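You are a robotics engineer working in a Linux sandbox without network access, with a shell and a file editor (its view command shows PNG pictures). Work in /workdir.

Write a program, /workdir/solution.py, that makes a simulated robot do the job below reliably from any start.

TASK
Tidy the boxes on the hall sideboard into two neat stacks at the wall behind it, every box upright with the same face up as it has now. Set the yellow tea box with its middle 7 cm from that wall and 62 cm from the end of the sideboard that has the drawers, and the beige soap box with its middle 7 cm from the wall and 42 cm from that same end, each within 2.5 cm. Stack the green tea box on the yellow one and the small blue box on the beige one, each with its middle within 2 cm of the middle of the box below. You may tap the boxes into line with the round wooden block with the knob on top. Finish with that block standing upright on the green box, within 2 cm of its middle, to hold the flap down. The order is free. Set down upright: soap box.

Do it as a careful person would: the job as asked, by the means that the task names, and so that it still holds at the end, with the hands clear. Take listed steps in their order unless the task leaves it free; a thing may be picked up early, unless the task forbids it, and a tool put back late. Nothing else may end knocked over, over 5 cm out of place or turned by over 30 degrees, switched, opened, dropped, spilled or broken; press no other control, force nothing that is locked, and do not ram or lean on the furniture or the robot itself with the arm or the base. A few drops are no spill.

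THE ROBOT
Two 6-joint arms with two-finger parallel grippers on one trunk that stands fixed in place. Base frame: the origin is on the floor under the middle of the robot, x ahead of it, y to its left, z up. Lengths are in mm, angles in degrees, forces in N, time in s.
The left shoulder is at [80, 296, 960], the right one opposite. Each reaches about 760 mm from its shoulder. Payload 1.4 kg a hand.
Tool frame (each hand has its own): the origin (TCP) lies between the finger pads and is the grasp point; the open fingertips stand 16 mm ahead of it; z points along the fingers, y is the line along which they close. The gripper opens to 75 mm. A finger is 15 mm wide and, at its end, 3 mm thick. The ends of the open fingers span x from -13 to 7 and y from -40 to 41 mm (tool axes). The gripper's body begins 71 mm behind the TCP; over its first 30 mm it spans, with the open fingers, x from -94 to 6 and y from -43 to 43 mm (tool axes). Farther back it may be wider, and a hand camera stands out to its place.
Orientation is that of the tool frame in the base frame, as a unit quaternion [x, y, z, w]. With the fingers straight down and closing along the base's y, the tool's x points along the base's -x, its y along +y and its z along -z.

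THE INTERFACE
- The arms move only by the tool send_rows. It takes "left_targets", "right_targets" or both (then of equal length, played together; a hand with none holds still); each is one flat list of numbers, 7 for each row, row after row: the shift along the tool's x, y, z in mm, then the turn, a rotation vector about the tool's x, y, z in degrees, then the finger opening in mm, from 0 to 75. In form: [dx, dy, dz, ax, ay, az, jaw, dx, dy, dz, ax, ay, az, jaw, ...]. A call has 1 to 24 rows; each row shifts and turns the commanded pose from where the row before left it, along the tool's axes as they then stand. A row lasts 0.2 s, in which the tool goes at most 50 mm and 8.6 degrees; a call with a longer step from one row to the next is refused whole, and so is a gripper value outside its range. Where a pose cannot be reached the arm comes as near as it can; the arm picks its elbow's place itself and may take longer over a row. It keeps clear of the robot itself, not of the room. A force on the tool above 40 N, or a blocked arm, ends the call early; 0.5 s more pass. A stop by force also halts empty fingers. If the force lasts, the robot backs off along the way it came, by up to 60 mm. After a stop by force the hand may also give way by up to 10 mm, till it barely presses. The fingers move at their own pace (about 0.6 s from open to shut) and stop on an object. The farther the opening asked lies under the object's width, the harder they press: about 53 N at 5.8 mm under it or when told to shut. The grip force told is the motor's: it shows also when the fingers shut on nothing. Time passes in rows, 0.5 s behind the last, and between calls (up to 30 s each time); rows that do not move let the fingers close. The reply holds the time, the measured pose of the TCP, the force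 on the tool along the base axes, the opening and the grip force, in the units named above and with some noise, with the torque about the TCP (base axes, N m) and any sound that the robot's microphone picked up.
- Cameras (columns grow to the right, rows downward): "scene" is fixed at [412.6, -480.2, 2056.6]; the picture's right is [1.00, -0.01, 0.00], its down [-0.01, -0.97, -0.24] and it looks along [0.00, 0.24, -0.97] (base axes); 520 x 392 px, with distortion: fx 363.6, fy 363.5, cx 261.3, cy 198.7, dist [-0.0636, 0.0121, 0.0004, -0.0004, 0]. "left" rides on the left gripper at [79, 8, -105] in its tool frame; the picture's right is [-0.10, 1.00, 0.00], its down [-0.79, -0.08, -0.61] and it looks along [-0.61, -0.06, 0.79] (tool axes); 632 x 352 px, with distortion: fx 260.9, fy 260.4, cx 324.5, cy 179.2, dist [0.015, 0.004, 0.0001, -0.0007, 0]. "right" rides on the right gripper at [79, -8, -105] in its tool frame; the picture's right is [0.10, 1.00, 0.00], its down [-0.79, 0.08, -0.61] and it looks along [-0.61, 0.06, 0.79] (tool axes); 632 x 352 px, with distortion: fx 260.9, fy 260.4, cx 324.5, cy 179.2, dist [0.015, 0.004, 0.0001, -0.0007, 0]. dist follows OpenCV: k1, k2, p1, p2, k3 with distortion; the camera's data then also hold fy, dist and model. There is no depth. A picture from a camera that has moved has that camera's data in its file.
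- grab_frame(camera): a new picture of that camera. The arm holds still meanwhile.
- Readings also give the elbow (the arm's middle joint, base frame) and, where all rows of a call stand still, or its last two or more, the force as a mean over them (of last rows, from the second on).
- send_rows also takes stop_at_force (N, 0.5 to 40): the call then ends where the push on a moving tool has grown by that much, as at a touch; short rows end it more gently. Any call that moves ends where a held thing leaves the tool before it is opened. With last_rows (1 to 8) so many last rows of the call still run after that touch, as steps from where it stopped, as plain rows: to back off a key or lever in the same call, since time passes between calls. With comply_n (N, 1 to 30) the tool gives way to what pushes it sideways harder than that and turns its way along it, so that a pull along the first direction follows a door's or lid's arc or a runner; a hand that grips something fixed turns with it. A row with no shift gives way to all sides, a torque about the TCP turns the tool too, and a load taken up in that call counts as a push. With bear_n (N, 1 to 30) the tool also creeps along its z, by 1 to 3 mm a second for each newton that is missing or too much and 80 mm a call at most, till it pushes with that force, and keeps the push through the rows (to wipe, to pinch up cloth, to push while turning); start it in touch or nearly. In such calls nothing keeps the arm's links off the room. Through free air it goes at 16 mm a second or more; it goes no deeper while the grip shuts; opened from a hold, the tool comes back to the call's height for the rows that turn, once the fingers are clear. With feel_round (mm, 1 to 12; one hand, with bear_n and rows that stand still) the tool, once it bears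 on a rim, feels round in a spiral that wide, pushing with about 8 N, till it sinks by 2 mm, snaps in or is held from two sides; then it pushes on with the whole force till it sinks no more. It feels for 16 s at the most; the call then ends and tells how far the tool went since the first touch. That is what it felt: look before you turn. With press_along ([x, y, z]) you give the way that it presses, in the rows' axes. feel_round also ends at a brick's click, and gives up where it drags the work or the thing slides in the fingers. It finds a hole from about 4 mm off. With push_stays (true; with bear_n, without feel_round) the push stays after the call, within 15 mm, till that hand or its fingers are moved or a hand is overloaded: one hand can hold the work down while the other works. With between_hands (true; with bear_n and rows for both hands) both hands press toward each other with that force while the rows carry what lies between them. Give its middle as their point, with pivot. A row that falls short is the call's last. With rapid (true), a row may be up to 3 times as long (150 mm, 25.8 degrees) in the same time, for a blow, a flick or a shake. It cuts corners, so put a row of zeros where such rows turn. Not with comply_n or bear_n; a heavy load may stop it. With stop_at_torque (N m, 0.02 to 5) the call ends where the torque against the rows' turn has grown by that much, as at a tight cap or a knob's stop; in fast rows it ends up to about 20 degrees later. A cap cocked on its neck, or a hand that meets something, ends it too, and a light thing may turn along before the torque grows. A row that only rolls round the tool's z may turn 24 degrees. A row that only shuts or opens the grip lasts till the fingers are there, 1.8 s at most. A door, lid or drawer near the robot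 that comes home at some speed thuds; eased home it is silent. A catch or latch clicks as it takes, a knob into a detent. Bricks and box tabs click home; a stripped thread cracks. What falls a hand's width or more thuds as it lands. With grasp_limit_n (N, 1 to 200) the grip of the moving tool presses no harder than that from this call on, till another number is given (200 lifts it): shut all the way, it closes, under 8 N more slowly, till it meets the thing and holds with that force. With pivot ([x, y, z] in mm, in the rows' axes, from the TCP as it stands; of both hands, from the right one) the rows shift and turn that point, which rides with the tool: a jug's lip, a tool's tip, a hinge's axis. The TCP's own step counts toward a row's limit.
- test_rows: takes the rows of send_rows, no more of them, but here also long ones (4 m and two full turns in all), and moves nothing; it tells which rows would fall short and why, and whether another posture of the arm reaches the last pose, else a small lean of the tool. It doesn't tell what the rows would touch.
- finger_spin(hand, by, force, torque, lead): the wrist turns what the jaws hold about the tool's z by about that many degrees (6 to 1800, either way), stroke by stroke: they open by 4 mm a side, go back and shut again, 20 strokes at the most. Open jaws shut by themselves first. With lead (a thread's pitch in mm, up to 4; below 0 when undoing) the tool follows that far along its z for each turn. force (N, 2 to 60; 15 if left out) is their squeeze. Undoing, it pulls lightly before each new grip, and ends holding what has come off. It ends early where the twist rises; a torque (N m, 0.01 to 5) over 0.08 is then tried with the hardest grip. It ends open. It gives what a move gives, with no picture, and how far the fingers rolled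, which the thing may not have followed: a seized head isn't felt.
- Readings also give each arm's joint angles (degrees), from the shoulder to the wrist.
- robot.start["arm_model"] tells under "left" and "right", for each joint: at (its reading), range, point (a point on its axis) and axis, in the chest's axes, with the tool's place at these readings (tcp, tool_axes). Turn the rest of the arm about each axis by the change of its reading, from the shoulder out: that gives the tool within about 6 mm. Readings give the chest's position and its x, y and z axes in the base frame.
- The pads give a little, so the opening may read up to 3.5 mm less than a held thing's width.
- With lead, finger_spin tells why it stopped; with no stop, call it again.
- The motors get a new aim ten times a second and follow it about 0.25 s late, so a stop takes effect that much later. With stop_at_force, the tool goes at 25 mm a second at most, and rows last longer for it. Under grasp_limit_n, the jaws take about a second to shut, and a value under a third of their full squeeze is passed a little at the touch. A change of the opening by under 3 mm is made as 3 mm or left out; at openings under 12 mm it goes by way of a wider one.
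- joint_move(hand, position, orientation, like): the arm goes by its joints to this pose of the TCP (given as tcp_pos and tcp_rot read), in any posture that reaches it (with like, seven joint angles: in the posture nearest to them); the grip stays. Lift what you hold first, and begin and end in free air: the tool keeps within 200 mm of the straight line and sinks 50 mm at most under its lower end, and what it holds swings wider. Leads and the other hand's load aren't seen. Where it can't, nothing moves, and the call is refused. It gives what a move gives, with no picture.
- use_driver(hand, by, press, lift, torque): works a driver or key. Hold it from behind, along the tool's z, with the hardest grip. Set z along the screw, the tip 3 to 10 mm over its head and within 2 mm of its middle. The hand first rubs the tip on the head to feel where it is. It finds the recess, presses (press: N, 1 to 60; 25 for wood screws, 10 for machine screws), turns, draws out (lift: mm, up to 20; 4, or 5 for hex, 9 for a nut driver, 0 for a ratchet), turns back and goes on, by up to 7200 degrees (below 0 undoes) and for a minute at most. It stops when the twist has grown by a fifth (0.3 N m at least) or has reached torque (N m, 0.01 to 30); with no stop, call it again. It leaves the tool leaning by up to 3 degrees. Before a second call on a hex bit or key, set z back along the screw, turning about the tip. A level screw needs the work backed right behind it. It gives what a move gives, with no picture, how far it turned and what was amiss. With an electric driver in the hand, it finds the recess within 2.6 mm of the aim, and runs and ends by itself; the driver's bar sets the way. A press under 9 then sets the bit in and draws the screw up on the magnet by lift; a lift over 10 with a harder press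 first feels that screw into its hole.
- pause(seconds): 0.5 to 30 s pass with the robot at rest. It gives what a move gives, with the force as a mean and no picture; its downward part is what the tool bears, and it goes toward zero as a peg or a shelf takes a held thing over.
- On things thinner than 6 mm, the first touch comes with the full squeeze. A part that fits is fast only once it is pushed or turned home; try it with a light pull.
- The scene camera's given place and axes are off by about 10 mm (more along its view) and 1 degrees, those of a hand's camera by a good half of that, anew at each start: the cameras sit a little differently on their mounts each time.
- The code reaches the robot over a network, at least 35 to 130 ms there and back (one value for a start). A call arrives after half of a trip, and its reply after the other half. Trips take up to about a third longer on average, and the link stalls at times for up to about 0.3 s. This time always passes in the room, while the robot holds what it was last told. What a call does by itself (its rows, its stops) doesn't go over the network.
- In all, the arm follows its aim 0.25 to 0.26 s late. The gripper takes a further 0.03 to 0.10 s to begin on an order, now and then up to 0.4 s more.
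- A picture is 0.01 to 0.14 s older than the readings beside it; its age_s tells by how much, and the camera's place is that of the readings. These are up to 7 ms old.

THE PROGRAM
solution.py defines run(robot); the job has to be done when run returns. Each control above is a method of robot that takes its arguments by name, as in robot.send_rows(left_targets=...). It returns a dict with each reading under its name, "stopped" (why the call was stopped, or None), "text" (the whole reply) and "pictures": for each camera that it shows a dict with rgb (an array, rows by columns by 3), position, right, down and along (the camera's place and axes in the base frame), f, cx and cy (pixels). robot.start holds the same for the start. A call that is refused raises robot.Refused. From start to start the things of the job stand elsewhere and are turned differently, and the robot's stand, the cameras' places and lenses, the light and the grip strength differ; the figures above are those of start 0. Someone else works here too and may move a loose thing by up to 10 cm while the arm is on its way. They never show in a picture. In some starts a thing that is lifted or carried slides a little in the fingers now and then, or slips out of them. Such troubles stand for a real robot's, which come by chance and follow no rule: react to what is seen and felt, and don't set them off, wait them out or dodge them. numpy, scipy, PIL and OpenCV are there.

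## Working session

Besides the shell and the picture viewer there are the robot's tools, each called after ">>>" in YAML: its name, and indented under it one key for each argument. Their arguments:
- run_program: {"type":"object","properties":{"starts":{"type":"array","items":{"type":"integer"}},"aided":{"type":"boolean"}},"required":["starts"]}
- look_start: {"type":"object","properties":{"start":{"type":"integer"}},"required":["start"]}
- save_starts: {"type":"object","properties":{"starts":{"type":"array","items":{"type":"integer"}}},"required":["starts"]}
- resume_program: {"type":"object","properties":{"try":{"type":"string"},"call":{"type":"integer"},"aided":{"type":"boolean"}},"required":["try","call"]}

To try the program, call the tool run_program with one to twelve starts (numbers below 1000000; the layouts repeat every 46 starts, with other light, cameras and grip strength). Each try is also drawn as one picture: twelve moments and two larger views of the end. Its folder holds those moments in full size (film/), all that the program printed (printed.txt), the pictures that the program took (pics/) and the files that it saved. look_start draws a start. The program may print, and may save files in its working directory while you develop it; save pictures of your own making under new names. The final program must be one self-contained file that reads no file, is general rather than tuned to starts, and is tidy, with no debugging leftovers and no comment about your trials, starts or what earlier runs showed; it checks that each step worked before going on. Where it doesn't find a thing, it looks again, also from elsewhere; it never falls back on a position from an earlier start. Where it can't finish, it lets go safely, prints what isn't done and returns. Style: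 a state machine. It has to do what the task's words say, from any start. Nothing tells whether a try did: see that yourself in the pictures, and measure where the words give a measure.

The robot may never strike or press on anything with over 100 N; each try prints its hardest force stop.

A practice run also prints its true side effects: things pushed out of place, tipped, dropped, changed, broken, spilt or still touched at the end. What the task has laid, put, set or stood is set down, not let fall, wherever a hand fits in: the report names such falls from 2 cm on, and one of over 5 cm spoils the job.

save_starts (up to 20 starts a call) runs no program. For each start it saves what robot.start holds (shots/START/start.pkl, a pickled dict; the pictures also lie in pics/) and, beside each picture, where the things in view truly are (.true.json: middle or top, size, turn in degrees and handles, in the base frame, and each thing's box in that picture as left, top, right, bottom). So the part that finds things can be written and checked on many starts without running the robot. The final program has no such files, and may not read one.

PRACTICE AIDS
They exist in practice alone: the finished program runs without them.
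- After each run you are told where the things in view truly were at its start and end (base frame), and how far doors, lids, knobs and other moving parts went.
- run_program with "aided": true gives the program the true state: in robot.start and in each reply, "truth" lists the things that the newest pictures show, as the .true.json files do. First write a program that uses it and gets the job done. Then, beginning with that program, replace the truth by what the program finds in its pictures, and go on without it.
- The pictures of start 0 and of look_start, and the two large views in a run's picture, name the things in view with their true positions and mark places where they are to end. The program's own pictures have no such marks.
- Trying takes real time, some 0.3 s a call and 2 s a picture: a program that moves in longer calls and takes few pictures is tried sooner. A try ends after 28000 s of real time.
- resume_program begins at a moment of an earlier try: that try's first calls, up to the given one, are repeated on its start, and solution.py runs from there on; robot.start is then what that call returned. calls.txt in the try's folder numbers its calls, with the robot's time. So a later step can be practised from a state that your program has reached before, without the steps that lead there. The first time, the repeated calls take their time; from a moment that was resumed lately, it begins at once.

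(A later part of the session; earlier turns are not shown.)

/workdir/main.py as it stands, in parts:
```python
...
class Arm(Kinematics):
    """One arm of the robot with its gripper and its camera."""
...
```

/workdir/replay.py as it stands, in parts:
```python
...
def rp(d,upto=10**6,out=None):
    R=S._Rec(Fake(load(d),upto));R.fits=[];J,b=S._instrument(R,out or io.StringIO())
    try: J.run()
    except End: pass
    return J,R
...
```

```bash
cd /workdir && ls runs && grep -v chk runs/009_start6/out.txt | cut -c1-200 | sed -n 1,400p
```

```text
003_start14
004_start4
005_start11
005_start6
005_start8
006_start11
007_start0
007_start6
008_start6
009_start6
[  1   1.7]    go l 5 [298.6 243.  995.5] err [-1.3 -0.  -4.5] F [-0.6, 0.5, -2.2] w 74.9 0.0
[  2   4.3]    go l 10 [ 274.8  299.5 1076.5] err [-0.2 -0.5  1.5] F [1.6, -0.6, 3.1] w 74.9 0.1
[  3   5.9]    go r 5 [ 298.3 -247.2  996.6] err [-0.6 -0.9 -3.4] F [-0.8, -1.0, -2.2] w 74.9 0.0
[  4   8.6]    go r 10 [ 274.6 -299.5 1075.4] err [-0.4  0.5  0.4] F [0.1, 1.2, 1.9] w 74.9 0.0
[  4   8.6] UNFOLD -> SURVEY 
[  5   8.6] SURVEY -> CALIBRATE soap e[0.5 1.4 0. ] y1 tilt 0/0 | blue e[-0.2  1.1  0. ] y-1 tilt 0/0 | yell e[0.6 0.6 0. ] y-0 tilt 0/0 | gree e[0.8 2.5 0. ] y-1 tilt 0/0 | bloc e[0.4 0.3 0. ] y0 til
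[  6   8.6]    fingers False [0. 0. 0. 0. 0. 0.]
[  6   8.6]    loc l sc0.87 n358 soap0.84 blue0.93 yell0.87 gree0.91 bloc0.71 [ 0.   0.   0.3  2.  -2.4  0.9 -7.4  7.7 -3.5  0.9  0.3 -0.3  0.6  0.5 -0.1  0.4  0.  -0.4]
[  7  12.1]    go l 6 [ 364.7  196.9 1065.2] err [-0.5  0.5  0.3] F [-1.4, 2.5, -2.4] w 74.9 0.1
[  8  12.1]    loc l sc0.84 n368 soap0.87 blue0.84 gree0.90 bloc0.66 [-0.6 -0.5  0.3  2.8 -3.4  0.6 -1.6  8.8 -5.5  0.6 -0.1 -2.2  0.4 -0.1 -0.9  0.  -0.1 -0.2]
[  9  15.0]    go l 9 [ 436.9  255.1 1063. ] err [ 0.6 -0.4 -2.2] F [2.9, 0.0, 1.9] w 74.9 0.0
[ 10  15.0]    loc l sc0.87 n402 soap0.93 blue0.95 yell0.83 gree0.93 bloc0.57 [-0.8 -0.2  0.1  2.7 -3.2  0.4  0.6  7.9 -5.4  2.1  0.5 -3.5  1.5  0.7 -1.4  0.2  0.  -0.3]
[ 11  17.5]    go l 7 [ 264.5  301.5 1065.8] err [ 2.5 -0.2  2.5] F [1.1, -1.5, 2.5] w 74.9 0.1
[ 12  17.5]    fingers False [0. 0. 0. 0. 0. 0.]
[ 12  17.5]    loc r sc0.83 n356 soap0.85 yell0.76 gree0.92 bloc0.55 [  1.   -1.   -0.4  -2.3   1.4  -2.  -26.5   4.7  -3.6   2.    0.2  -2.6   1.4   0.3  -1.    0.2  -0.3  -0.9]
[ 13  20.1]    go r 8 [ 334.4  -86.6 1064.9] err [-0.  -0.4 -0.1] F [-3.8, -4.1, -4.4] w 74.9 0.3
[ 14  20.1]    loc r sc0.85 n429 soap0.90 yell0.89 gree0.93 bloc0.55 [  0.5  -0.1  -0.2  -3.    0.3  -2.2 -21.8   3.5  -5.2   3.3   0.8  -8.6   2.3   1.3  -3.3   0.9  -0.6  -1.1]
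[ 15  22.9]    go r 9 [ 407.8 -143.8 1061.7] err [ 2.1  1.2 -3.3] F [2.7, 1.5, 2.2] w 74.9 0.1
[ 16  22.9]    loc r sc0.86 n452 soap0.87 blue0.85 yell0.94 gree0.88 bloc0.61 [  0.5  -0.1  -0.6  -2.5   0.7  -2.5 -21.2   7.9  -5.6   3.4  -0.5  -7.3   2.4  -0.8  -2.9   0.6  -0.4  -1.1]
[ 17  25.7]    go r 8 [ 258.4 -292.2 1084.8] err [3.9 2.3 2.4] F [2.0, 2.3, 4.3] w 74.9 0.1
[ 17  25.7] CALIBRATE -> SURVEY 
[ 18  25.7] SURVEY -> CHOOSE soap e[0.5 1.6 0. ] y1 tilt 0/0 | blue e[-0.1  1.6  0. ] y-1 tilt 0/0 | yell e[0.7 0.5 0. ] y0 tilt 0/0 | gree e[0.8 2.1 0. ] y-0 tilt 0/0 | bloc e[0.7 0.3 0. ] y0 tilt 0/
[ 18  25.7] CHOOSE -> APPROACH blue:l p66 b0 h62 s12 [458.8 273.  890. ]>[398.9 294.4 890. ] z18 c8
[ 19  31.8]    go l 16 [443.1 345.5 983.2] err [-1.2 -0.3  1.6] F [-6.4, -2.7, -1.5] w 58.1 0.0
[ 20  31.8]    loc l sc0.81 n284 soap0.77 blue0.85 gree0.86 bloc0.42 e[-1.1  2.5  0. ] y0 tilt 0/0
[ 21  33.4]    go l 3 [447.9 339.3 978.9] err [0.3 2.7 3.7] F [-1.0, 0.8, 1.1] w 58.1 0.0
[ 22  33.4]    loc l sc0.77 n302 soap0.69 blue0.81 gree0.76 bloc0.36 e[-1.2  2.8  0. ] y0 tilt 0/0
[ 22  33.4] APPROACH -> GRASP 
[ 23  34.9]    go l 2 [447.  336.5 972.8] err [ 1.   2.6 -0.5] F [4.5, 1.6, 0.8] w 58.1 0.1
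[ 24  35.9]    go l 2 [443.9 336.  972.2] err [ 0.4  2.7 -5.7] F [2.6, 0.9, 0.1] w 58.1 0.1
[ 25  37.9]    go l 7 [455.5 272.5 958.3] err [-1.6  1.1  0.6] F [-1.9, 0.6, 0.4] w 58.1 0.0
[ 26  37.9]    loc l sc0.82 n340 soap0.62 blue0.85 bloc0.33 e[-2.2  3.9  0. ] y0 tilt 0/0
[ 27  39.3]    go l 2 [458.5 274.5 954.3] err [-1.6 -0.6  3.9] F [-0.1, -0.1, 1.7] w 58.1 0.1
[ 28  42.5]    go l 2 [458.  275.2 950.5] err [-2.1  0.1 -0. ] F [-2.1, -0.8, -0.6] w 25.1 13.1
[ 28  42.5] GRASP -> LIFT 
[ 29  43.9]    go l 4 [456.1 275.8 965.8] err [-2.   0.6 -2.8] F [-0.9, -1.0, -3.0] w 25.1 13.7
[ 30  43.9]    held sc0.90 n123 [ 0.2 -0.7 -3.5 -1.1 -0.  -0.1]
[ 30  43.9]    loc l sc0.88 n140 soap0.83 e[-1.2  5.   0.5] y1 tilt 1/0
[ 30  43.9] LIFT -> CARRY 
[ 32  51.5]    go l 30 [400.6 294.8 965.7] err [ 0.3  1.1 -3.4] F [2.2, -1.1, 0.4] w 25.1 12.8
[ 33  51.5]    held sc0.86 n127 [-0.7 -0.1  0.9 -0.1 -0.5 -0.4]
[ 33  51.5]    loc l sc0.78 n230 soap0.86 bloc0.56 e[ 0.8  1.7 -0.3] y1 tilt 1/1
[ 33  51.5] CARRY -> SET_DOWN 
[ 34  53.3]    go l 4 [398.3 294.3 950.8] err [-1.   1.3 -1.6] F [3.2, 1.0, 0.4] w 25.1 13.5
[ 34  53.3] SET_DOWN -> RELEASE 
[ 35  54.5]    go l 2 [398.4 294.1 950.9] err [-0.9  1.2 -1.4] F [3.6, 0.8, 0.8] w 58.1 0.0
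[ 36  56.9]    go l 9 [ 363.5  286.1 1029.5] err [ 0.2  0.6 -5.1] F [-0.6, 0.8, -2.2] w 58.1 0.0
[ 37  56.9]    loc l sc0.85 n390 soap0.88 blue0.90 gree0.87 bloc0.59 e[0.2 2.4 0. ] y0 tilt 0/0
[ 37  56.9] RELEASE -> WITHDRAW 
[ 38  59.1]    go l 5 [ 261.   303.3 1065.3] err [-2.2 -0.5  0.8] F [1.7, -2.7, 4.0] w 58.1 0.1
[ 38  59.1] WITHDRAW -> SURVEY 
[ 39  59.1] SURVEY -> CHOOSE soap e[0.6 1.4 0. ] y1 tilt 0/0 | blue e[-0.8  3.   0. ] y-0 tilt 0/0 | yell e[0.6 0.5 0. ] y0 tilt 0/0 | gree e[1.  2.3 0. ] y-1 tilt 0/0 | bloc e[0.5 0.4 0. ] y0 tilt 0/
[ 39  59.1] CHOOSE -> APPROACH soap:l p36 b10 h48 s-0 [521.5 186.8 890. ]>[658.9 144.4 890. ] z18 c9
[ 40  64.5]    go l 18 [519.  213.2 989.6] err [-1.8  2.1  3.9] F [-5.8, -0.8, -2.4] w 74.9 0.1
[ 41  64.5]    loc l sc0.79 n381 soap0.84 yell0.26 gree0.81 bloc0.45 e[-0.2  1.3  0. ] y-0 tilt 0/0
[ 42  66.1]    go l 3 [525.  209.7 973. ] err [0.8 3.5 3.9] F [-8.4, -0.8, -1.3] w 74.9 0.1
[ 43  66.1]    loc l sc0.82 n407 soap0.92 yell0.74 gree0.84 bloc0.38 e[-0.   3.8  0. ] y-0 tilt 0/0
[ 43  66.1] APPROACH -> GRASP 
[ 44  67.5]    go l 2 [526.  209.4 973.2] err [3.7 2.5 3.7] F [-0.2, -1.5, -0.6] w 74.9 0.0
[ 45  68.5]    go l 2 [524.1 209.7 969.4] err [ 6.6  2.1 -1.4] F [-11.0, -2.8, -4.1] w 74.9 0.1
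[ 46  69.6]    go l 2 [523.2 209.4 968.8] err [ 8.7  1.3 -7. ] F [-3.7, -0.7, -3.4] w 74.9 0.1
[ 47  71.0]    go l 4 [513.5 200.3 940.5] err [ 0.1  2.5 -5. ] F [7.3, 1.3, 2.0] w 74.9 0.0
[ 48  71.0]    loc l sc0.87 n273 soap0.87 gree0.81 bloc0.38 e[0.5 4.2 0. ] y1 tilt 0/0
[ 49  72.8]    go l 4 [522.3 199.4 937.9] err [-0.7  2.1 -4.9] F [9.0, 2.0, 1.3] w 74.9 0.1
[ 50  75.2]    go l 2 [522.4 199.3 936.7] err [-0.5  2.  -6.1] F [6.7, 0.5, 1.1] w 41.8 27.2
[ 50  75.2] GRASP -> LIFT 
[ 51  76.6]    go l 4 [518.9 201.7 947.7] err [-3.5  2.6 -7.1] F [-1.6, -0.7, -3.6] w 41.8 26.6
[ 52  76.6]    held sc0.82 n104 [ 0.4 -0.4 -1.7 -0.2  1.5  1.2]
[ 52  76.6]    loc l sc0.91 n163 gree0.84 e[-0.3  4.7  1.1] y-0 tilt 1/1
[ 52  76.6] LIFT -> CARRY 
[ 54  85.3]    go l 35 [641.3 147.9 942.9] err [ -7.7   4.1 -11.7] F [-12.8, 7.0, -4.1] w 41.8 26.9
[ 55  85.3]    held sc0.80 n104 [ 0.1 -0.1 -0.3 -0.2  0.9 -0.2]
[ 55  85.3]    loc l sc0.75 n109 bloc0.54 e[0.8 1.5 5. ] y0 tilt 1/4
[ 55  85.3] CARRY -> SET_DOWN 
[ 56  86.9]    go l 3 [648.1 144.7 941.4] err [ -9.1   4.2 -18.1] F [-10.2, 4.8, -4.6] w 41.8 26.6
[ 57  88.1]    go l 3 [649.9 144.1 940.8] err [ -8.4   4.3 -26.3] F [-3.5, 1.3, -3.5] w 41.8 27.0
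[ 58  89.1]    go l 2 [650.2 144.1 941.4] err [ -7.3   4.5 -33.7] F [9.3, -3.6, -1.9] w 41.8 26.3
[ 59  90.3]    go l 3 [651.5 142.9 939.7] err [ -5.9   3.7 -27.9] F [8.1, -3.2, -1.7] w 41.8 26.7
[ 60  91.5]    go l 3 [651.6 142.7 938.9] err [ -4.5   2.8 -22.5] F [13.3, -4.5, 0.2] w 41.8 26.7
[ 61  92.7]    go l 3 [650.5 143.2 938.2] err [ -4.2   2.3 -17.8] F [-1.5, 1.5, -2.1] w 41.8 26.5
[ 61  92.7] SET_DOWN -> RELEASE 
[ 62  94.3]    go l 2 [650.4 143.  938.5] err [ -4.3   2.1 -17.5] F [-0.4, 0.4, -3.0] w 74.9 0.2
[ 63  96.3]    go l 7 [601.4 142.7 990.5] err [ 3.5  1.6 -5.8] F [6.4, -2.7, 1.7] w 74.9 0.1
[ 64  96.3]    loc l sc0.64 n328 soap0.94 bloc0.30 e[2.6 2.2 0. ] y-0 tilt 0/0
[ 64  96.3] RELEASE -> WITHDRAW 
[ 65  99.9]    go l 13 [ 267.2  302.5 1066.1] err [ 2.5 -2.   4. ] F [1.1, -1.3, 2.4] w 74.9 0.1
[ 65  99.9] WITHDRAW -> SURVEY 
[ 66  99.9] SURVEY -> CHOOSE soap e[0.8 1.5 0. ] y0 tilt 0/0 | blue e[-0.8  3.   0. ] y0 tilt 0/0 | yell e[0.6 0.5 0. ] y-0 tilt 0/0 | gree e[0.8 2.9 0. ] y-1 tilt 0/0 | bloc e[0.5 0.3 0. ] y0 tilt 0/
[ 66  99.9] CHOOSE -> APPROACH blue:l p27 b0 h62 s0 [396.1 295.3 890. ]>[659.7 142.8 950. ] z18 c3
[ 67 103.2]    go l 5 [325.1 297.6 990.9] err [0.3 1.3 2.6] F [0.7, 0.6, 1.8] w 57.0 0.1
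[ 68 103.2]    loc l sc0.83 n292 soap0.58 blue0.94 gree0.88 bloc0.78 e[1.8 2.9 0. ] y1 tilt 0/0
[ 69 104.8]    go l 3 [338.  296.2 979.6] err [-0.2  1.7  0.4] F [-0.4, 1.9, -1.6] w 57.0 0.0
[ 70 104.8]    loc l sc0.91 n305 soap0.80 blue0.95 gree0.86 bloc0.84 e[1.5 2.9 0. ] y1 tilt 0/0
[ 70 104.8] APPROACH -> GRASP 
[ 71 107.2]    go l 7 [395.  294.2 946.6] err [-3.5  0.3 -4.1] F [-2.5, -0.8, -0.3] w 57.0 0.1
[ 72 107.2]    loc l sc0.93 n318 soap0.91 blue0.96 bloc0.87 e[0.4 3.2 0. ] y1 tilt 0/0
[ 73 108.6]    go l 2 [399.  296.7 952. ] err [-2.8  0.6 -2.9] F [0.6, -2.1, -0.7] w 57.0 0.0
[ 74 111.6]    go l 2 [401.2 296.4 954.5] err [-0.6  0.2 -0.4] F [-1.2, -0.3, -0.6] w 25.1 14.1
[ 74 111.6] GRASP -> LIFT 
[ 75 113.0]    go l 4 [399.4 297.2 964.4] err [-1.6  0.9 -8.3] F [0.4, -1.2, -2.6] w 25.1 14.4
[ 76 113.0]    held sc0.90 n91 [ 1.3 -0.3  2.7  0.6  2.   0.4]
[ 76 113.0]    loc l sc0.86 n215 soap0.88 bloc0.77 e[2.1 2.8 0.9] y-1 tilt 1/1
[ 76 113.0] LIFT -> CARRY 
[ 77 118.2]    go l 21 [ 567.8  144.1 1030.9] err [-3.8  1.9 -1.9] F [-4.6, 2.3, -3.0] w 25.1 14.1
[ 78 118.2]    held sc0.89 n91 [ 0.3  0.   0.2 -0.   0.1  0.1]
[ 78 118.2]    loc l sc0.52 n135 bloc0.32 e[1.  2.6 1.1] y-0 tilt 0/3
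[ 79 120.7]    go l 7 [ 663.3  141.5 1032.5] err [-2.9 -0.4  0.6] F [-14.0, 4.4, -5.6] w 25.1 14.0
[ 80 120.7]    held sc0.90 n91 [-0.2  0.1  0.1  0.   0.1  0.2]
[ 80 120.7]    loc l sc0.60 n15  e[4.6 2.6 0.9] y-1 tilt 1/2
[ 80 120.7] CARRY -> SET_DOWN 
[ 81 122.0]    go l 2 [ 664.7  142.7 1028.4] err [-1.9 -1.   2.9] F [-5.8, 0.7, -1.6] w 25.1 13.8
[ 82 123.4]    go l 4 [ 667.3  141.5 1016.1] err [ 2.5 -2.1  6.1] F [3.3, -1.0, 4.7] w 25.1 14.0
[ 82 123.4] SET_DOWN -> RELEASE 
[ 83 124.6]    go l 2 [ 665.9  142.  1014.8] err [ 1.2 -1.6  4.7] F [1.7, -1.5, 1.7] w 58.1 0.0
[ 84 126.8]    go l 8 [ 596.4  144.7 1040.3] err [ 3.3  1.  -6.4] F [9.4, -3.9, 3.1] w 58.1 0.1
[ 85 126.8]    loc l sc0.82 n191 soap0.85 blue0.96 bloc0.52 e[3.1 1.6 0. ] y-0 tilt 0/0
[ 85 126.8] RELEASE -> WITHDRAW 
[ 86 130.1]    go l 12 [ 269.8  306.3 1064.4] err [2.9 1.  0.9] F [0.7, -1.2, 2.3] w 58.1 0.0
[ 86 130.1] WITHDRAW -> SURVEY 
[ 87 130.1] SURVEY -> CHOOSE soap e[2.4 2.1 0. ] y-0 tilt 0/0 | blue e[2.1 1.1 0. ] y0 tilt 0/0 | yell e[0.6 0.6 0. ] y-0 tilt 0/0 | gree e[0.9 2.3 0. ] y-1 tilt 0/0 | bloc e[0.5 0.3 0. ] y0 tilt 0/0
[ 87 130.1] CHOOSE -> APPROACH gree:r p42 b0 h48 s0 [443.8 -62.4 890. ]>[400.9  54.4 890. ] z18 c6
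[ 88 136.5]    go r 9 [374.5 -65.6 994.7] err [-2.6 -3.9 -3.5] F [-2.2, -3.5, 0.4] w 74.9 0.1
[ 89 136.5]    loc r sc0.80 n458 soap0.51 yell0.77 gree0.98 bloc0.54 e[0.9 0.7 0. ] y-0 tilt 0/0
[ 90 138.2]    go r 3 [385.7 -62.4 992.4] err [-3.2 -2.3 -1.4] F [-3.0, -1.4, 0.0] w 74.9 0.1
[ 91 138.2]    loc r sc0.80 n463 soap0.40 yell0.78 gree0.97 bloc0.54 e[1.6 0.3 0. ] y-0 tilt 0/0
[ 91 138.2] APPROACH -> GRASP 
[ 92 139.6]    go r 2 [390.8 -62.2 992.3] err [ 0.4 -0.4  0.6] F [2.0, 3.1, 2.3] w 74.9 0.0
[ 93 140.6]    go r 2 [388.6 -63.3 988.5] err [ 2.3  0.6 -1.1] F [2.8, 2.4, 1.3] w 74.9 0.0
[ 94 142.8]    go r 8 [438.8 -67.  939.7] err [-3.4 -2.6  0.1] F [-4.1, -1.8, 0.5] w 74.9 0.0
[ 95 142.8]    loc r sc0.80 n350 yell0.74 gree0.96 bloc0.60 e[1.  0.8 0. ] y0 tilt 0/0
[ 96 144.1]    go r 2 [446.9 -61.3 940.2] err [-1.1 -0.2  2.1] F [-1.9, -1.5, -1.3] w 74.9 0.0
[ 97 145.1]    go r 2 [446.4 -62.9 939.3] err [1.4 0.9 3.4] F [0.1, 0.8, 0.9] w 74.9 0.2
[ 98 147.2]    go r 2 [445.1 -63.6 937.8] err [-0.   0.2  1.9] F [-3.1, -1.8, 0.1] w 60.8 11.7
[ 98 147.2] GRASP -> LIFT 
[ 99 148.6]    go r 4 [443.3 -65.3 946.1] err [-2.  -1.8 -9.6] F [1.8, 2.0, -1.2] w 60.8 11.6
[100 148.6]    held sc0.80 n125 [-3.2 -0.2 -1.7 -0.1  0.3 -2.5]
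[100 148.6]    loc r sc0.71 n224 yell0.79 bloc0.62 e[2.2 3.6 0.2] y4 tilt 2/1
[100 148.6] LIFT -> CARRY 
[101 152.3]    go r 14 [398.4  51.2 954.9] err [-1.9 -2.9 -0.8] F [-3.3, -7.1, -4.0] w 60.8 11.8
[102 152.3]    held sc0.79 n125 [ 0.  -0.2 -0.1 -0.1  0.2 -0.2]
[102 152.3]    loc r sc0.84 n97 yell0.80 e[-0.5  4.9  1.2] y4 tilt 0/0
[102 152.3] CARRY -> SET_DOWN 
[103 153.7]    go r 2 [401.2  54.6 950.9] err [-1.5 -2.6 -0.1] F [0.6, -1.0, -0.2] w 60.8 11.5
[104 155.1]    go r 4 [400.6  55.4 939. ] err [-1.  -1.2  3.4] F [1.0, 0.2, 2.1] w 60.8 11.5
[104 155.1] SET_DOWN -> RELEASE 
[105 156.3]    go r 2 [401.7  55.5 938.7] err [ 0.1 -1.1  3.1] F [0.4, 0.1, 1.7] w 74.9 0.1
[106 158.7]    go r 9 [335.3  56.1 987. ] err [ 0.2 -1.  -9. ] F [0.8, -0.8, -1.7] w 74.9 0.1
[107 158.7]    loc r sc0.83 n445 soap0.28 blue0.78 yell0.88 gree0.97 bloc0.55 e[1.1 1.1 0. ] y0 tilt 0/0
[107 158.7] RELEASE -> WITHDRAW 
[108 162.4]    go r 13 [ 253.  -293.7 1082.7] err [-2.1  0.2  1.1] F [1.2, 1.9, 3.9] w 74.9 0.2
[108 162.4] WITHDRAW -> SURVEY 
[109 162.4] SURVEY -> CHOOSE soap e[2.4 2.4 0. ] y-0 tilt 0/0 | blue e[2.1 1.1 0. ] y0 tilt 0/0 | yell e[0.7 0.5 0. ] y-0 tilt 0/0 | gree e[-0.  1.  0.] y0 tilt 0/0 | bloc e[0.1 0.4 0. ] y0 tilt 0/0
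[109 162.4] CHOOSE -> APPROACH yell:r p30 b14 h48 s-0 [ 475.6 -173.2  890. ]>[658.9 -55.6 890. ] z18 c5
[110 166.3]    go r 7 [ 383.  -174.1  986.6] err [-0.6 -0.9  3.5] F [-0.6, -2.0, 1.7] w 74.9 0.1
[111 166.3]    loc r sc0.76 n329 soap0.75 blue0.89 yell0.76 gree0.58 bloc0.50 e[2.1 0.7 0. ] y-1 tilt 0/0
[112 167.9]    go r 3 [ 392.3 -172.5  970.7] err [-4.8 -1.6 -3.1] F [-5.7, -3.6, -1.7] w 74.9 0.1
[113 167.9]    loc r sc0.83 n302 soap0.83 blue0.90 yell0.79 gree0.90 bloc0.57 e[1.8 0.8 0. ] y-0 tilt 0/0
[114 169.2]    go r 2 [ 396.1 -171.5  976.2] err [-4.2 -0.9 -4.1] F [-2.4, 0.1, -0.5] w 74.9 0.1
[115 169.2]    loc r sc0.82 n296 soap0.81 blue0.90 yell0.74 gree0.90 bloc0.60 e[1.9 0.6 0. ] y0 tilt 0/0
[115 169.2] APPROACH -> GRASP 
[116 170.5]    go r 2 [ 398.  -172.1  977.8] err [-2.1  0.1 -3.7] F [1.5, 1.3, 0.0] w 74.9 0.1
[117 172.7]    go r 8 [ 460.3 -174.2  939.1] err [-5.1 -0.7 -2.5] F [-4.0, -0.7, 0.2] w 74.9 0.0
[118 172.7]    loc r sc0.89 n328 soap0.85 blue0.89 yell0.93 bloc0.67 e[0.9 0.6 0. ] y0 tilt 0/0
[119 175.3]    go r 2 [ 462.  -172.8  940.7] err [-3.3  0.8 -1.4] F [-1.0, 0.3, 0.2] w 60.8 13.1
[119 175.3] GRASP -> LIFT 
[120 176.7]    go r 4 [ 457.1 -174.7  947.1] err [ -5.1  -1.9 -11.5] F [-1.2, -0.1, -5.2] w 60.8 12.5
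[121 176.7]    held sc0.71 n129 [-0.   1.4  0.2  0.3  0.9 -1.5]
[121 176.7]    loc r sc0.84 n179 soap0.81 blue0.91 bloc0.65 e[3.2 1.6 1.3] y2 tilt 1/2
[121 176.7] LIFT -> CARRY 
[122 181.3]    go r 18 [639.  -56.5 955.3] err [-3.3 -2.3 -2. ] F [-13.6, -7.5, -3.7] w 60.8 13.2
[123 181.3]    held sc0.72 n129 [ 0.   0.2 -0.   0.  -0.   0.4]
[123 181.3]    loc r sc0.88 n117 soap0.84 blue0.86 e[1.3 4.3 1.9] y1 tilt 1/2
[123 181.3] CARRY -> SET_DOWN 
[124 182.6]    go r 2 [643.6 -54.8 953.9] err [-2.4 -3.1 -0. ] F [3.4, 0.5, -0.3] w 60.8 12.6
[125 184.0]    go r 4 [643.4 -54.4 942.6] err [-1.3 -3.6  5.3] F [-2.0, -0.8, 1.8] w 60.8 13.6
[126 185.0]    go r 2 [647.  -52.4 941.1] err [ 3.9 -1.7  9.1] F [4.8, 2.3, 2.2] w 60.8 13.1
[127 186.7]    go r 3 [644.5 -52.3 941.2] err [ 6.5  0.1 12.9] F [-4.4, -3.8, 0.4] w 60.8 12.7
[127 186.7] SET_DOWN -> RELEASE 
[128 187.9]    go r 2 [641.8 -53.5 938.4] err [ 3.7 -1.2 10.1] F [-0.5, -0.1, 0.4] w 74.9 0.1
[129 190.3]    go r 9 [563.1 -51.5 967.7] err [ 2.2  0.9 -6.4] F [5.0, 3.6, 0.3] w 74.9 0.1
[130 190.3]    loc r sc0.75 n327 soap0.74 blue0.91 yell0.76 bloc0.37 e[3.9 2.7 0. ] y2 tilt 0/0
[130 190.3] RELEASE -> WITHDRAW 
[131 194.1]    go r 14 [ 262.  -293.5 1088.5] err [3.9 0.1 4.5] F [0.4, 2.5, 2.0] w 74.9 0.0
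[131 194.1] WITHDRAW -> SURVEY 
[132 194.1] SURVEY -> CHOOSE soap e[2.4 1.1 0. ] y0 tilt 0/0 | blue e[2.3 1.  0. ] y0 tilt 0/0 | yell e[1.5 2.2 0. ] y1 tilt 0/0 | gree e[-0.2  1.   0. ] y0 tilt 0/0 | bloc e[0.4 0.2 0. ] y0 tilt 0/0
[132 194.1] CHOOSE -> APPROACH gree:r p18 b14 h48 s0 [399.7  52.3 890. ]>[658.4 -54.5 962. ] z18 c5
[133 199.8]    go r 13 [369.9  50.9 994.3] err [ 1.3 -3.4 -1.2] F [-2.0, -7.2, -1.7] w 74.9 0.1
[134 199.8]    loc r sc0.90 n200 blue0.79 yell0.79 gree0.95 e[2.3 1.1 0. ] y-1 tilt 0/0
[135 201.2]    go r 3 [373.2  55.7 984.9] err [-0.7 -2.7 -0.8] F [-1.9, -3.8, 1.3] w 74.9 0.0
[136 201.2]    loc r sc0.91 n184 yell0.75 gree0.96 e[2.1 1.5 0. ] y-0 tilt 0/0
[136 201.2] APPROACH -> GRASP 
[137 203.3]    go r 6 [388.8  58.1 945. ] err [-0.8  1.5  6.4] F [-0.3, 1.2, 0.4] w 74.9 0.1
[138 203.3]    loc r sc0.95 n307 gree0.96 e[0.6 0.8 0. ] y-0 tilt 0/0
[139 204.9]    go r 3 [387.4  53.4 935.2] err [-0.6  1.5  2.8] F [-0.2, 2.5, 1.8] w 74.9 0.1
[140 207.1]    go r 2 [387.3  53.2 935. ] err [-0.7  1.3  2.6] F [-0.3, -0.6, 0.4] w 60.8 13.4
[140 207.1] GRASP -> LIFT 
[141 208.5]    go r 4 [384.1  50.6 939.1] err [ -3.2  -2.7 -13.8] F [0.3, -0.3, -4.0] w 60.8 13.6
[142 208.5]    held sc0.91 n160 [-2.2  1.  -1.  -0.1  0.2 -2.9]
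[142 208.5]    loc r sc0.92 n147  e[1.1 4.5 1.1] y3 tilt 2/2
[142 208.5] LIFT -> CARRY 
[143 212.9]    go r 17 [ 494.5  -53.4 1021.2] err [-3.5 -1.4 -3. ] F [-4.3, -2.0, -2.6] w 60.8 12.8
[144 212.9]    held sc0.92 n160 [-0.  -0.1  0.   0.1 -0.   0.1]
[144 212.9]    loc r sc0.66 n271 soap0.49 blue0.93 yell0.87 bloc0.30 e[ 3.3  2.9 -1.7] y2 tilt 0/0
[145 216.1]    go r 11 [ 641.9  -52.7 1026.4] err [-4.1  1.1 -0.6] F [-11.5, -6.1, -3.0] w 60.8 13.9
[146 216.1]    held sc0.89 n90 [ 0.3 -0.1 -0.6  0.   0.7  0. ]
[146 216.1]    loc r sc0.79 n158 blue0.90 yell0.81 e[2.8 2.4 0.8] y3 tilt 0/1
[146 216.1] CARRY -> SET_DOWN 
[147 217.7]    go r 3 [ 643.4  -54.  1022. ] err [-4.3  0.1  2.1] F [-6.5, -3.4, -0.5] w 60.8 13.8
[148 219.3]    go r 5 [ 645.   -52.8 1008.4] err [-2.5  0.8  7. ] F [-3.3, -1.4, 0.6] w 60.8 13.2
[149 220.3]    go r 2 [ 645.3  -52.8 1008. ] err [-0.3  1.6 11.4] F [0.9, 0.6, 2.0] w 60.4 12.8
[150 221.3]    go r 2 [ 645.4  -52.9 1007.7] err [ 2.   2.3 15.4] F [-0.3, 0.5, 2.0] w 60.4 13.5
[150 221.3] SET_DOWN -> RELEASE 
[151 222.6]    go r 2 [ 645.3  -53.  1007.5] err [ 1.9  2.2 15.2] F [0.3, 0.9, 1.3] w 74.5 0.1
[152 225.0]    go r 9 [ 560.   -54.8 1014.5] err [ 1.4 -0.8 -7. ] F [5.5, 2.1, 1.2] w 74.5 0.0
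[153 225.0]    loc r sc0.84 n259 soap0.54 blue0.93 yell0.81 gree0.94 e[2.7 1.8 0. ] y1 tilt 0/0
[153 225.0] RELEASE -> WITHDRAW 
[154 228.6]    go r 13 [ 259.7 -294.2 1086.9] err [ 1.8 -0.6  4.2] F [-0.4, 2.3, 0.6] w 74.5 0.1
[154 228.6] WITHDRAW -> SURVEY 
[155 228.6] SURVEY -> CHOOSE soap e[2.  1.2 0. ] y-0 tilt 0/0 | blue e[1.8 1.1 0. ] y0 tilt 0/0 | yell e[2.7 0.6 0. ] y-0 tilt 0/0 | gree e[1.9 0.6 0. ] y1 tilt 0/0 | bloc e[0.4 0.4 0. ] y0 tilt 0/0
[155 228.6] CHOOSE -> APPROACH bloc:r p12 b0 h86 s-0 [535.2  84.7 890. ]>[ 650.8  -58.  1034. ] z18 c10
[156 240.2]    go r 15 [487.1  51.6 995.6] err [ 0.7 -0.5  7.2] F [-0.4, 0.1, 3.3] w 68.8 0.0
[157 240.2]    loc r sc0.78 n300 soap0.80 blue0.86 yell0.86 gree0.88 bloc0.57 e[0.4 1.7 0. ] y0 tilt 0/0
[158 241.8]    go r 3 [494.3  58.5 978.7] err [-2.5 -2.9 -0.3] F [-3.1, -1.9, 0.3] w 68.8 0.1
[159 241.8]    loc r sc0.82 n366 soap0.76 blue0.83 yell0.91 gree0.93 bloc0.63 e[1.2 2.6 0. ] y0 tilt 0/0
[160 243.1]    go r 2 [499.   62.7 988.5] err [-1.6 -1.9  1.6] F [-2.5, -2.5, -2.7] w 68.8 0.1
[161 243.1]    loc r sc0.78 n347 blue0.79 yell0.91 gree0.93 bloc0.61 e[0.8 2.7 0. ] y0 tilt 0/0
[161 243.1] APPROACH -> GRASP 
[162 245.1]    go r 5 [535.7  89.  979.2] err [-2.5 -0.6  4.8] F [-3.8, -3.2, -0.2] w 68.8 0.1
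[163 245.1]    loc r sc0.71 n378 blue0.88 yell0.88 gree0.82 bloc0.52 e[1.4 1.7 0. ] y0 tilt 0/0
[164 246.5]    go r 2 [538.   87.1 977.2] err [-1.9 -0.4  5.5] F [-2.6, -1.7, 1.5] w 68.8 0.0
[165 249.3]    go r 2 [537.7  87.8 975.7] err [-2.3  0.2  4.1] F [-3.2, -0.9, 0.5] w 32.3 26.3
[165 249.3] GRASP -> LIFT 
[166 250.7]    go r 4 [535.9  87.  977.1] err [ -1.9  -0.8 -16.6] F [1.2, 0.9, -4.4] w 32.3 26.4
[167 250.7]    held sc0.54 n166 [-0.2  1.1 -2.3 -0.1  2.7 -0.6]
[167 250.7]    loc r sc0.88 n201 yell0.90 gree0.80 e[0.3 2.3 0.8] y0 tilt 1/1
[167 250.7] LIFT -> CARRY 
[168 256.7]    go r 24 [ 566.3  -76.1 1126.6] err [ -5.4  -0.1 -10.3] F [-6.5, -2.7, -5.0] w 32.3 26.9
[169 256.7]    held sc0.53 n166 [ 0.1  0.1  0.1 -0.1  0.2 -0.1]
[169 256.7]    loc r sc0.79 n50 blue0.91 e[ 1.4  0.9 -0.8] y0 tilt 2/3
[170 258.3]    go r 3 [ 572.5  -75.2 1135. ] err [ -5.1   0.3 -12.9] F [1.5, 1.2, -0.4] w 32.3 25.6
[171 260.4]    go r 7 [ 652.4  -57.7 1144.9] err [-4.2  0.1 -4.9] F [-6.8, -2.5, -4.3] w 32.3 26.2
[172 260.4]    held sc0.53 n164 [ 0.3 -0.1  0.1  0.1  0.  -0.1]
[172 260.4]    loc r sc0.48 n11  e[0.6 0.2 2.6] y0 tilt 2/1
[172 260.4] CARRY -> SET_DOWN 
[173 262.1]    go r 4 [ 654.7  -56.1 1124. ] err [-3.4 -0.2 -8.8] F [-1.5, -1.2, -0.1] w 32.3 26.0
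[174 263.3]    go r 3 [ 654.7  -55.4 1123.1] err [ -1.3   0.9 -17.5] F [1.0, 1.0, -0.9] w 32.3 26.3
[175 264.5]    go r 3 [ 653.1  -56.6 1127.1] err [ -0.7   0.8 -22.2] F [-4.4, -1.6, -5.8] w 32.3 26.3
[176 265.7]    go r 3 [ 654.   -57.1 1122.3] err [  0.6   0.1 -17.2] F [13.3, 4.8, 4.6] w 32.3 26.4
[177 266.7]    go r 2 [ 652.1  -56.2 1121.6] err [  0.1   0.3 -12.6] F [-2.5, -1.5, -3.7] w 32.3 25.8
[178 267.9]    go r 3 [ 650.8  -57.5 1122.1] err [-1.8 -0.7 -7.6] F [-2.3, -0.8, -1.5] w 32.3 26.3
[178 267.9] SET_DOWN -> RELEASE 
[179 269.1]    go r 2 [ 651.7  -56.9 1127.1] err [-0.8 -0.1 -2.6] F [2.1, 0.8, 2.2] w 68.4 0.0
[180 271.1]    go r 7 [ 598.   -71.5 1135. ] err [ 2.3 -1.  -7.3] F [11.0, 3.5, 5.1] w 68.4 0.1
[181 271.1]    loc r sc0.62 n163 blue0.89 bloc0.58 e[2.2 1.4 0. ] y0 tilt 0/0
[181 271.1] RELEASE -> WITHDRAW 
[182 274.9]    go r 14 [ 260.7 -292.8 1085.9] err [2.5 1.4 3.4] F [1.6, 1.4, 2.2] w 68.4 0.1
[182 274.9] WITHDRAW -> SURVEY 
[183 274.9] SURVEY -> CHOOSE soap e[1.6 1.5 0. ] y0 tilt 0/0 | blue e[2.1 0.9 0. ] y0 tilt 0/0 | yell e[ 5.  -0.1  0. ] y0 tilt 0/0 | gree e[ 0.7 -0.   0. ] y-0 tilt 0/0 | bloc e[1.8 0.5 0. ] y0 tilt 
[183 274.9] CHOOSE -> VERIFY 
[183 274.9] VERIFY -> DONE 
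```

```bash
cd /workdir && cat > fr1.py <<'E'
import sys,pickle
from replay import *
np.set_printoptions(precision=2,suppress=True,linewidth=200)
def collect(d):
    rec=[]
    f=getattr(Arm.send,'_f',Arm.send)
    def g(self,aims,**k):
        c0=self.command.copy();j0=self.joints.copy()
        f(self,aims,**k)
        rec.append(dict(arm=self.name,c0=c0,j0=j0,aims=np.array(aims),c=self.command.copy(),j=self.joints.copy(),w=self.width,op=self.opening))
    Arm.send=g
    J,R=rp(d)
    Arm.send=f
    return rec
if __name__=='__main__':
    rec=collect('009_start6');pickle.dump(rec,open('rec009.pkl','wb'))
    for r in rec:
        if r['arm']=='right':
            A=np.vstack([r['c0'],r['aims']])
            print('%5.1f'%r['w'],'last',(A[-1]-A[max(len(A)-3,0)]),'err',r['j']-r['c'])
E
OMP_NUM_THREADS=1 python fr1.py | head -70
```

```text
 74.9 last [ 0.  -0.2 -9.7  9.9  0.   0. ] err [-0.2  0.4  0.5 -0.2 -0.  -0.1]
 74.9 last [-1.8 -7.9  4.1 -4.4 -0.1 -1.8] err [ 0.1  0.4 -0.5  0.6  0.   0.2]
 74.9 last [  7.4  11.5 -10.1   5.5   4.   10.2] err [-0.2 -0.2  0.3 -0.2 -0.3 -0.1]
 74.9 last [-2.9 -3.   4.9 -7.1 -4.  -8.8] err [ 0.3  1.  -0.5  0.2  0.7  0.4]
 74.9 last [ -5.1 -10.2   5.6   3.3   0.7   0. ] err [ 0.9  0.3 -0.1 -1.   0.5  0.4]
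 74.9 last [ 6.6  7.8 -2.7 -2.9  4.7  5.4] err [-0.4 -0.6  1.1 -0.2 -0.6 -0.4]
 74.9 last [-0.7  1.2 -0.3 -1.9 -0.6 -1. ] err [ 0.1 -0.2  0.2  1.   0.2  0.4]
 74.9 last [-0.8 -0.4  1.  -1.2 -0.9 -1. ] err [-0.   0.2 -0.5  0.5  0.2  0.2]
 74.9 last [ 0.2 -0.5  0.8  0.3  0.2  0.3] err [-0.2  0.6 -0.5  0.  -0.1 -0.1]
 74.9 last [-1.1  2.6 -0.7 -2.2 -0.7 -0.8] err [ 0.1 -0.5  0.4  0.7  0.4 -0. ]
 74.9 last [-0.2  1.2 -1.  -0.7 -0.5 -0.2] err [ 0.2 -0.5  0.3 -0.   0.3  0. ]
 74.9 last [ 0.  -0.2  0.4  0.6  0.2 -0.1] err [ 0.  -0.3 -0.  -0.4  0.1 -0.1]
 60.8 last [0. 0. 0. 0. 0. 0.] err [ 0.  -0.2 -0.1  0.1  0.  -0. ]
 60.8 last [ 0.  -0.6 -1.5  2.   0.  -0. ] err [-0.   0.9  0.4  0.1  0.   0. ]
 60.8 last [ 2.7  3.6 -5.4  4.   1.8  3.3] err [-0.3 -0.8  1.2 -0.4 -0.8 -0.4]
 60.8 last [ 0.3  1.1 -0.6 -0.2  0.7  0.8] err [-0.3 -0.5  0.4  0.3 -0.9 -0.4]
 60.8 last [ 0.1  0.   1.8 -1.9  0.1  0. ] err [-0.2 -0.4 -0.3  0.9 -0.7 -0.2]
 74.9 last [0. 0. 0. 0. 0. 0.] err [-0.2 -0.3 -0.3  0.6 -0.3 -0.1]
 74.9 last [ 1.5 -1.2 -1.   3.4  0.7  1.7] err [-0.3  0.8  0.5 -0.3 -0.6 -0.3]
 74.9 last [-11.6 -13.4  10.   -1.5  -8.  -10.7] err [ 0.2 -0.4 -0.2  0.5  0.2  0.3]
 74.9 last [  6.8   7.6   3.3 -12.    5.7   4.3] err [-0.2 -0.6 -0.3  0.6 -0.3 -0.1]
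 74.9 last [-0.3  3.1 -0.8 -1.8  0.3  0.1] err [ 0.1 -0.6  0.7  0.6 -0.1 -0.1]
 74.9 last [-0.7 -0.3 -0.5 -0.7 -1.2 -0.7] err [ 0.3 -0.3  0.7  0.4  0.5  0.3]
 74.9 last [-0.7 -0.4  0.2 -0.  -1.  -0.7] err [ 0.3  0.1  0.5 -0.2  0.4  0.2]
 74.9 last [-0.9  3.7 -1.8 -1.9 -0.7 -0.5] err [ 0.3 -0.6  0.9  0.2  0.6  0.4]
 60.8 last [0. 0. 0. 0. 0. 0.] err [ 0.3 -0.4  0.6  0.1  0.2  0.3]
 60.8 last [ 0.2 -1.1 -1.   2.2  0.1  0.1] err [0.  0.6 1.  0.1 0.1 0. ]
 60.8 last [  0.4   9.  -16.    7.3   0.5   0.4] err [-0.1 -0.9  1.8 -0.4 -0.1 -0.2]
 60.8 last [ 0.3  0.   1.1 -1.7 -0.3  0.2] err [-0.1 -0.6  0.7  0.5  0.  -0.4]
 60.8 last [ 0.  -0.1  2.2 -2.2 -0.   0.1] err [-0.2 -0.4 -0.9  1.9  0.  -0.2]
 60.8 last [ 0.1 -0.2  1.6 -1.4  0.  -0.3] err [-0.3 -0.5 -0.2 -0.7  0.1 -0.3]
 60.8 last [ 0.   0.1 -0.5  2.  -0.1  0.1] err [-0.1 -0.6 -0.2 -1.8  0.5 -0.3]
 74.9 last [0. 0. 0. 0. 0. 0.] err [-0.1 -0.6 -0.1 -0.8  0.3 -0.4]
 74.9 last [ 0.9 -3.3  3.3  0.2  0.7  0.5] err [-0.2  0.9 -0.2 -0.5 -0.7 -0.3]
 74.9 last [ -4.2 -10.7   5.9   5.   -3.5  -2.8] err [ 0.3  0.3 -0.5 -0.8  0.5  0.5]
 74.9 last [ 6.4  6.4 -1.9 -4.6  6.1  3.8] err [-0.5 -0.4  0.6 -0.2 -0.9 -1.1]
 74.9 last [-0.2  1.7 -0.5 -0.9  0.8  1.2] err [-0.2 -0.6  0.7 -0.  -0.7 -0.6]
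 74.9 last [-0.6  1.7  1.1 -3.5 -0.6 -0.8] err [ 0.3 -0.5 -0.5  0.7  0.5  0.4]
 74.9 last [-0.5 -0.3  1.2 -0.8 -1.1 -1. ] err [ 0.3 -0.  -0.4  0.3  0.6  0.3]
 60.8 last [0. 0. 0. 0. 0. 0.] err [ 0.3 -0.  -0.5  0.6  0.5  0.5]
 60.8 last [ 0.1 -0.9 -1.2  2.2  0.2  0.2] err [ 0.2  1.   1.1 -0.5 -0.  -0.3]
 60.8 last [-3.   1.6 -4.6  2.3 -2.8 -1.6] err [ 0.2 -0.5  1.1 -0.3  0.2  0.2]
 60.8 last [-1.2  5.5 -9.4  3.6 -1.1 -0.5] err [ 0.3 -0.7  1.1  0.1  0.1  0.1]
 60.8 last [-0.2  0.5  0.5 -0.9 -0.3  0.2] err [ 0.3 -0.8  0.7  0.6  0.4 -0.1]
 60.8 last [ 0.   0.1  1.3 -1.4 -0.   0.1] err [ 0.3 -0.8  0.2  0.3  0.4 -0. ]
 60.4 last [-0.   0.   0.5  0.3 -0.1 -0. ] err [ 0.3 -0.8 -0.1 -0.4  0.6 -0.2]
 60.4 last [-0.  -0.   0.3  0.7 -0.2  0.2] err [ 0.3 -0.7 -0.5 -1.1  0.8 -0.3]
 74.5 last [0. 0. 0. 0. 0. 0.] err [ 0.3 -0.8 -0.2 -1.3  0.6 -0.4]
 74.5 last [ 1.1 -3.2  3.6 -0.1  1.   0.5] err [-0.3  0.8 -0.2  0.4 -0.6  0. ]
 74.5 last [-4.4 -9.9  4.7  7.  -4.4 -2.2] err [-0.1  0.  -0.5 -0.3  0.1 -0. ]
 68.8 last [  1.    5.2   4.5 -10.5   0.1   0.1] err [-0.  -0.7 -0.5  0.7  0.1 -0.2]
 68.8 last [ 0.   2.9 -2.9  0.2 -0.   0.2] err [-0.  -0.7  0.7  0.4  0.1 -0.4]
 68.8 last [-0.   0.2 -1.7  0.8 -0.   0.3] err [ 0.  -0.6  0.7 -0.2  0.  -0.5]
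 68.8 last [-0.2  3.8 -5.3  1.7 -0.2 -0. ] err [ 0.3 -0.9  0.9 -0.6  0.5 -0.3]
 68.8 last [-0.5  0.2 -0.2  0.6 -0.6 -0.1] err [ 0.2 -0.9  0.9 -1.   0.5 -0.3]
 32.3 last [0. 0. 0. 0. 0. 0.] err [ 0.2 -0.7  0.5 -0.2  0.1 -0.1]
 32.3 last [ 0.1 -1.1 -0.7  1.6  0.1 -0. ] err [ 0.1  1.   0.8 -0.3  0.2 -0.1]
 32.3 last [-2.4  3.3 -8.6  5.3 -2.3 -0.6] err [ 0.5 -0.3  1.2  1.1  0.9  0.1]
 32.3 last [-0.3  0.7 -1.5 -0.2 -0.6 -0.1] err [0.3 0.1 0.6 2.  0.3 0.2]
 32.3 last [ -0.4   8.9 -15.6   6.5  -0.2  -0.1] err [ 0.1 -0.7  1.1  1.  -0.1  0.2]
 32.3 last [ 0.1  0.3  0.6 -0.   0.   0.1] err [ 0.1 -0.2  0.9  1.2  0.1 -0. ]
 32.3 last [ 0.  -1.   1.1 -0.9  0.1  0.1] err [ 0.1  0.5  1.   1.1  0.1 -0. ]
 32.3 last [-0.  -0.6 -0.1  0.1 -0.  -0. ] err [ 0.1  1.   0.7  1.5  0.1 -0.1]
 32.3 last [ 0.  -2.1  6.1 -4.4 -0.   0. ] err [-0.   1.3 -0.5  1.8 -0.2 -0.1]
 32.3 last [ 0.2 -0.3  1.2 -0.2  0.3  0. ] err [ 0.   0.4  0.9  0.2  0.1 -0.1]
 32.3 last [-0.1  0.6 -1.   1.2 -0.2 -0. ] err [ 0.1 -0.2  1.   0.4  0.3 -0.1]
 68.4 last [0. 0. 0. 0. 0. 0.] err [ 0.1 -0.   0.3  0.3  0.2 -0. ]
 68.4 last [ 0.3 -3.8  4.9 -1.1  0.3  0.1] err [-0.3  0.7 -0.2  0.3 -0.3 -0.2]
 68.4 last [-2.9 -8.4  6.4  4.9 -1.2 -0.7] err [ 1.   0.1 -0.3 -0.6  1.   0.5]
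```

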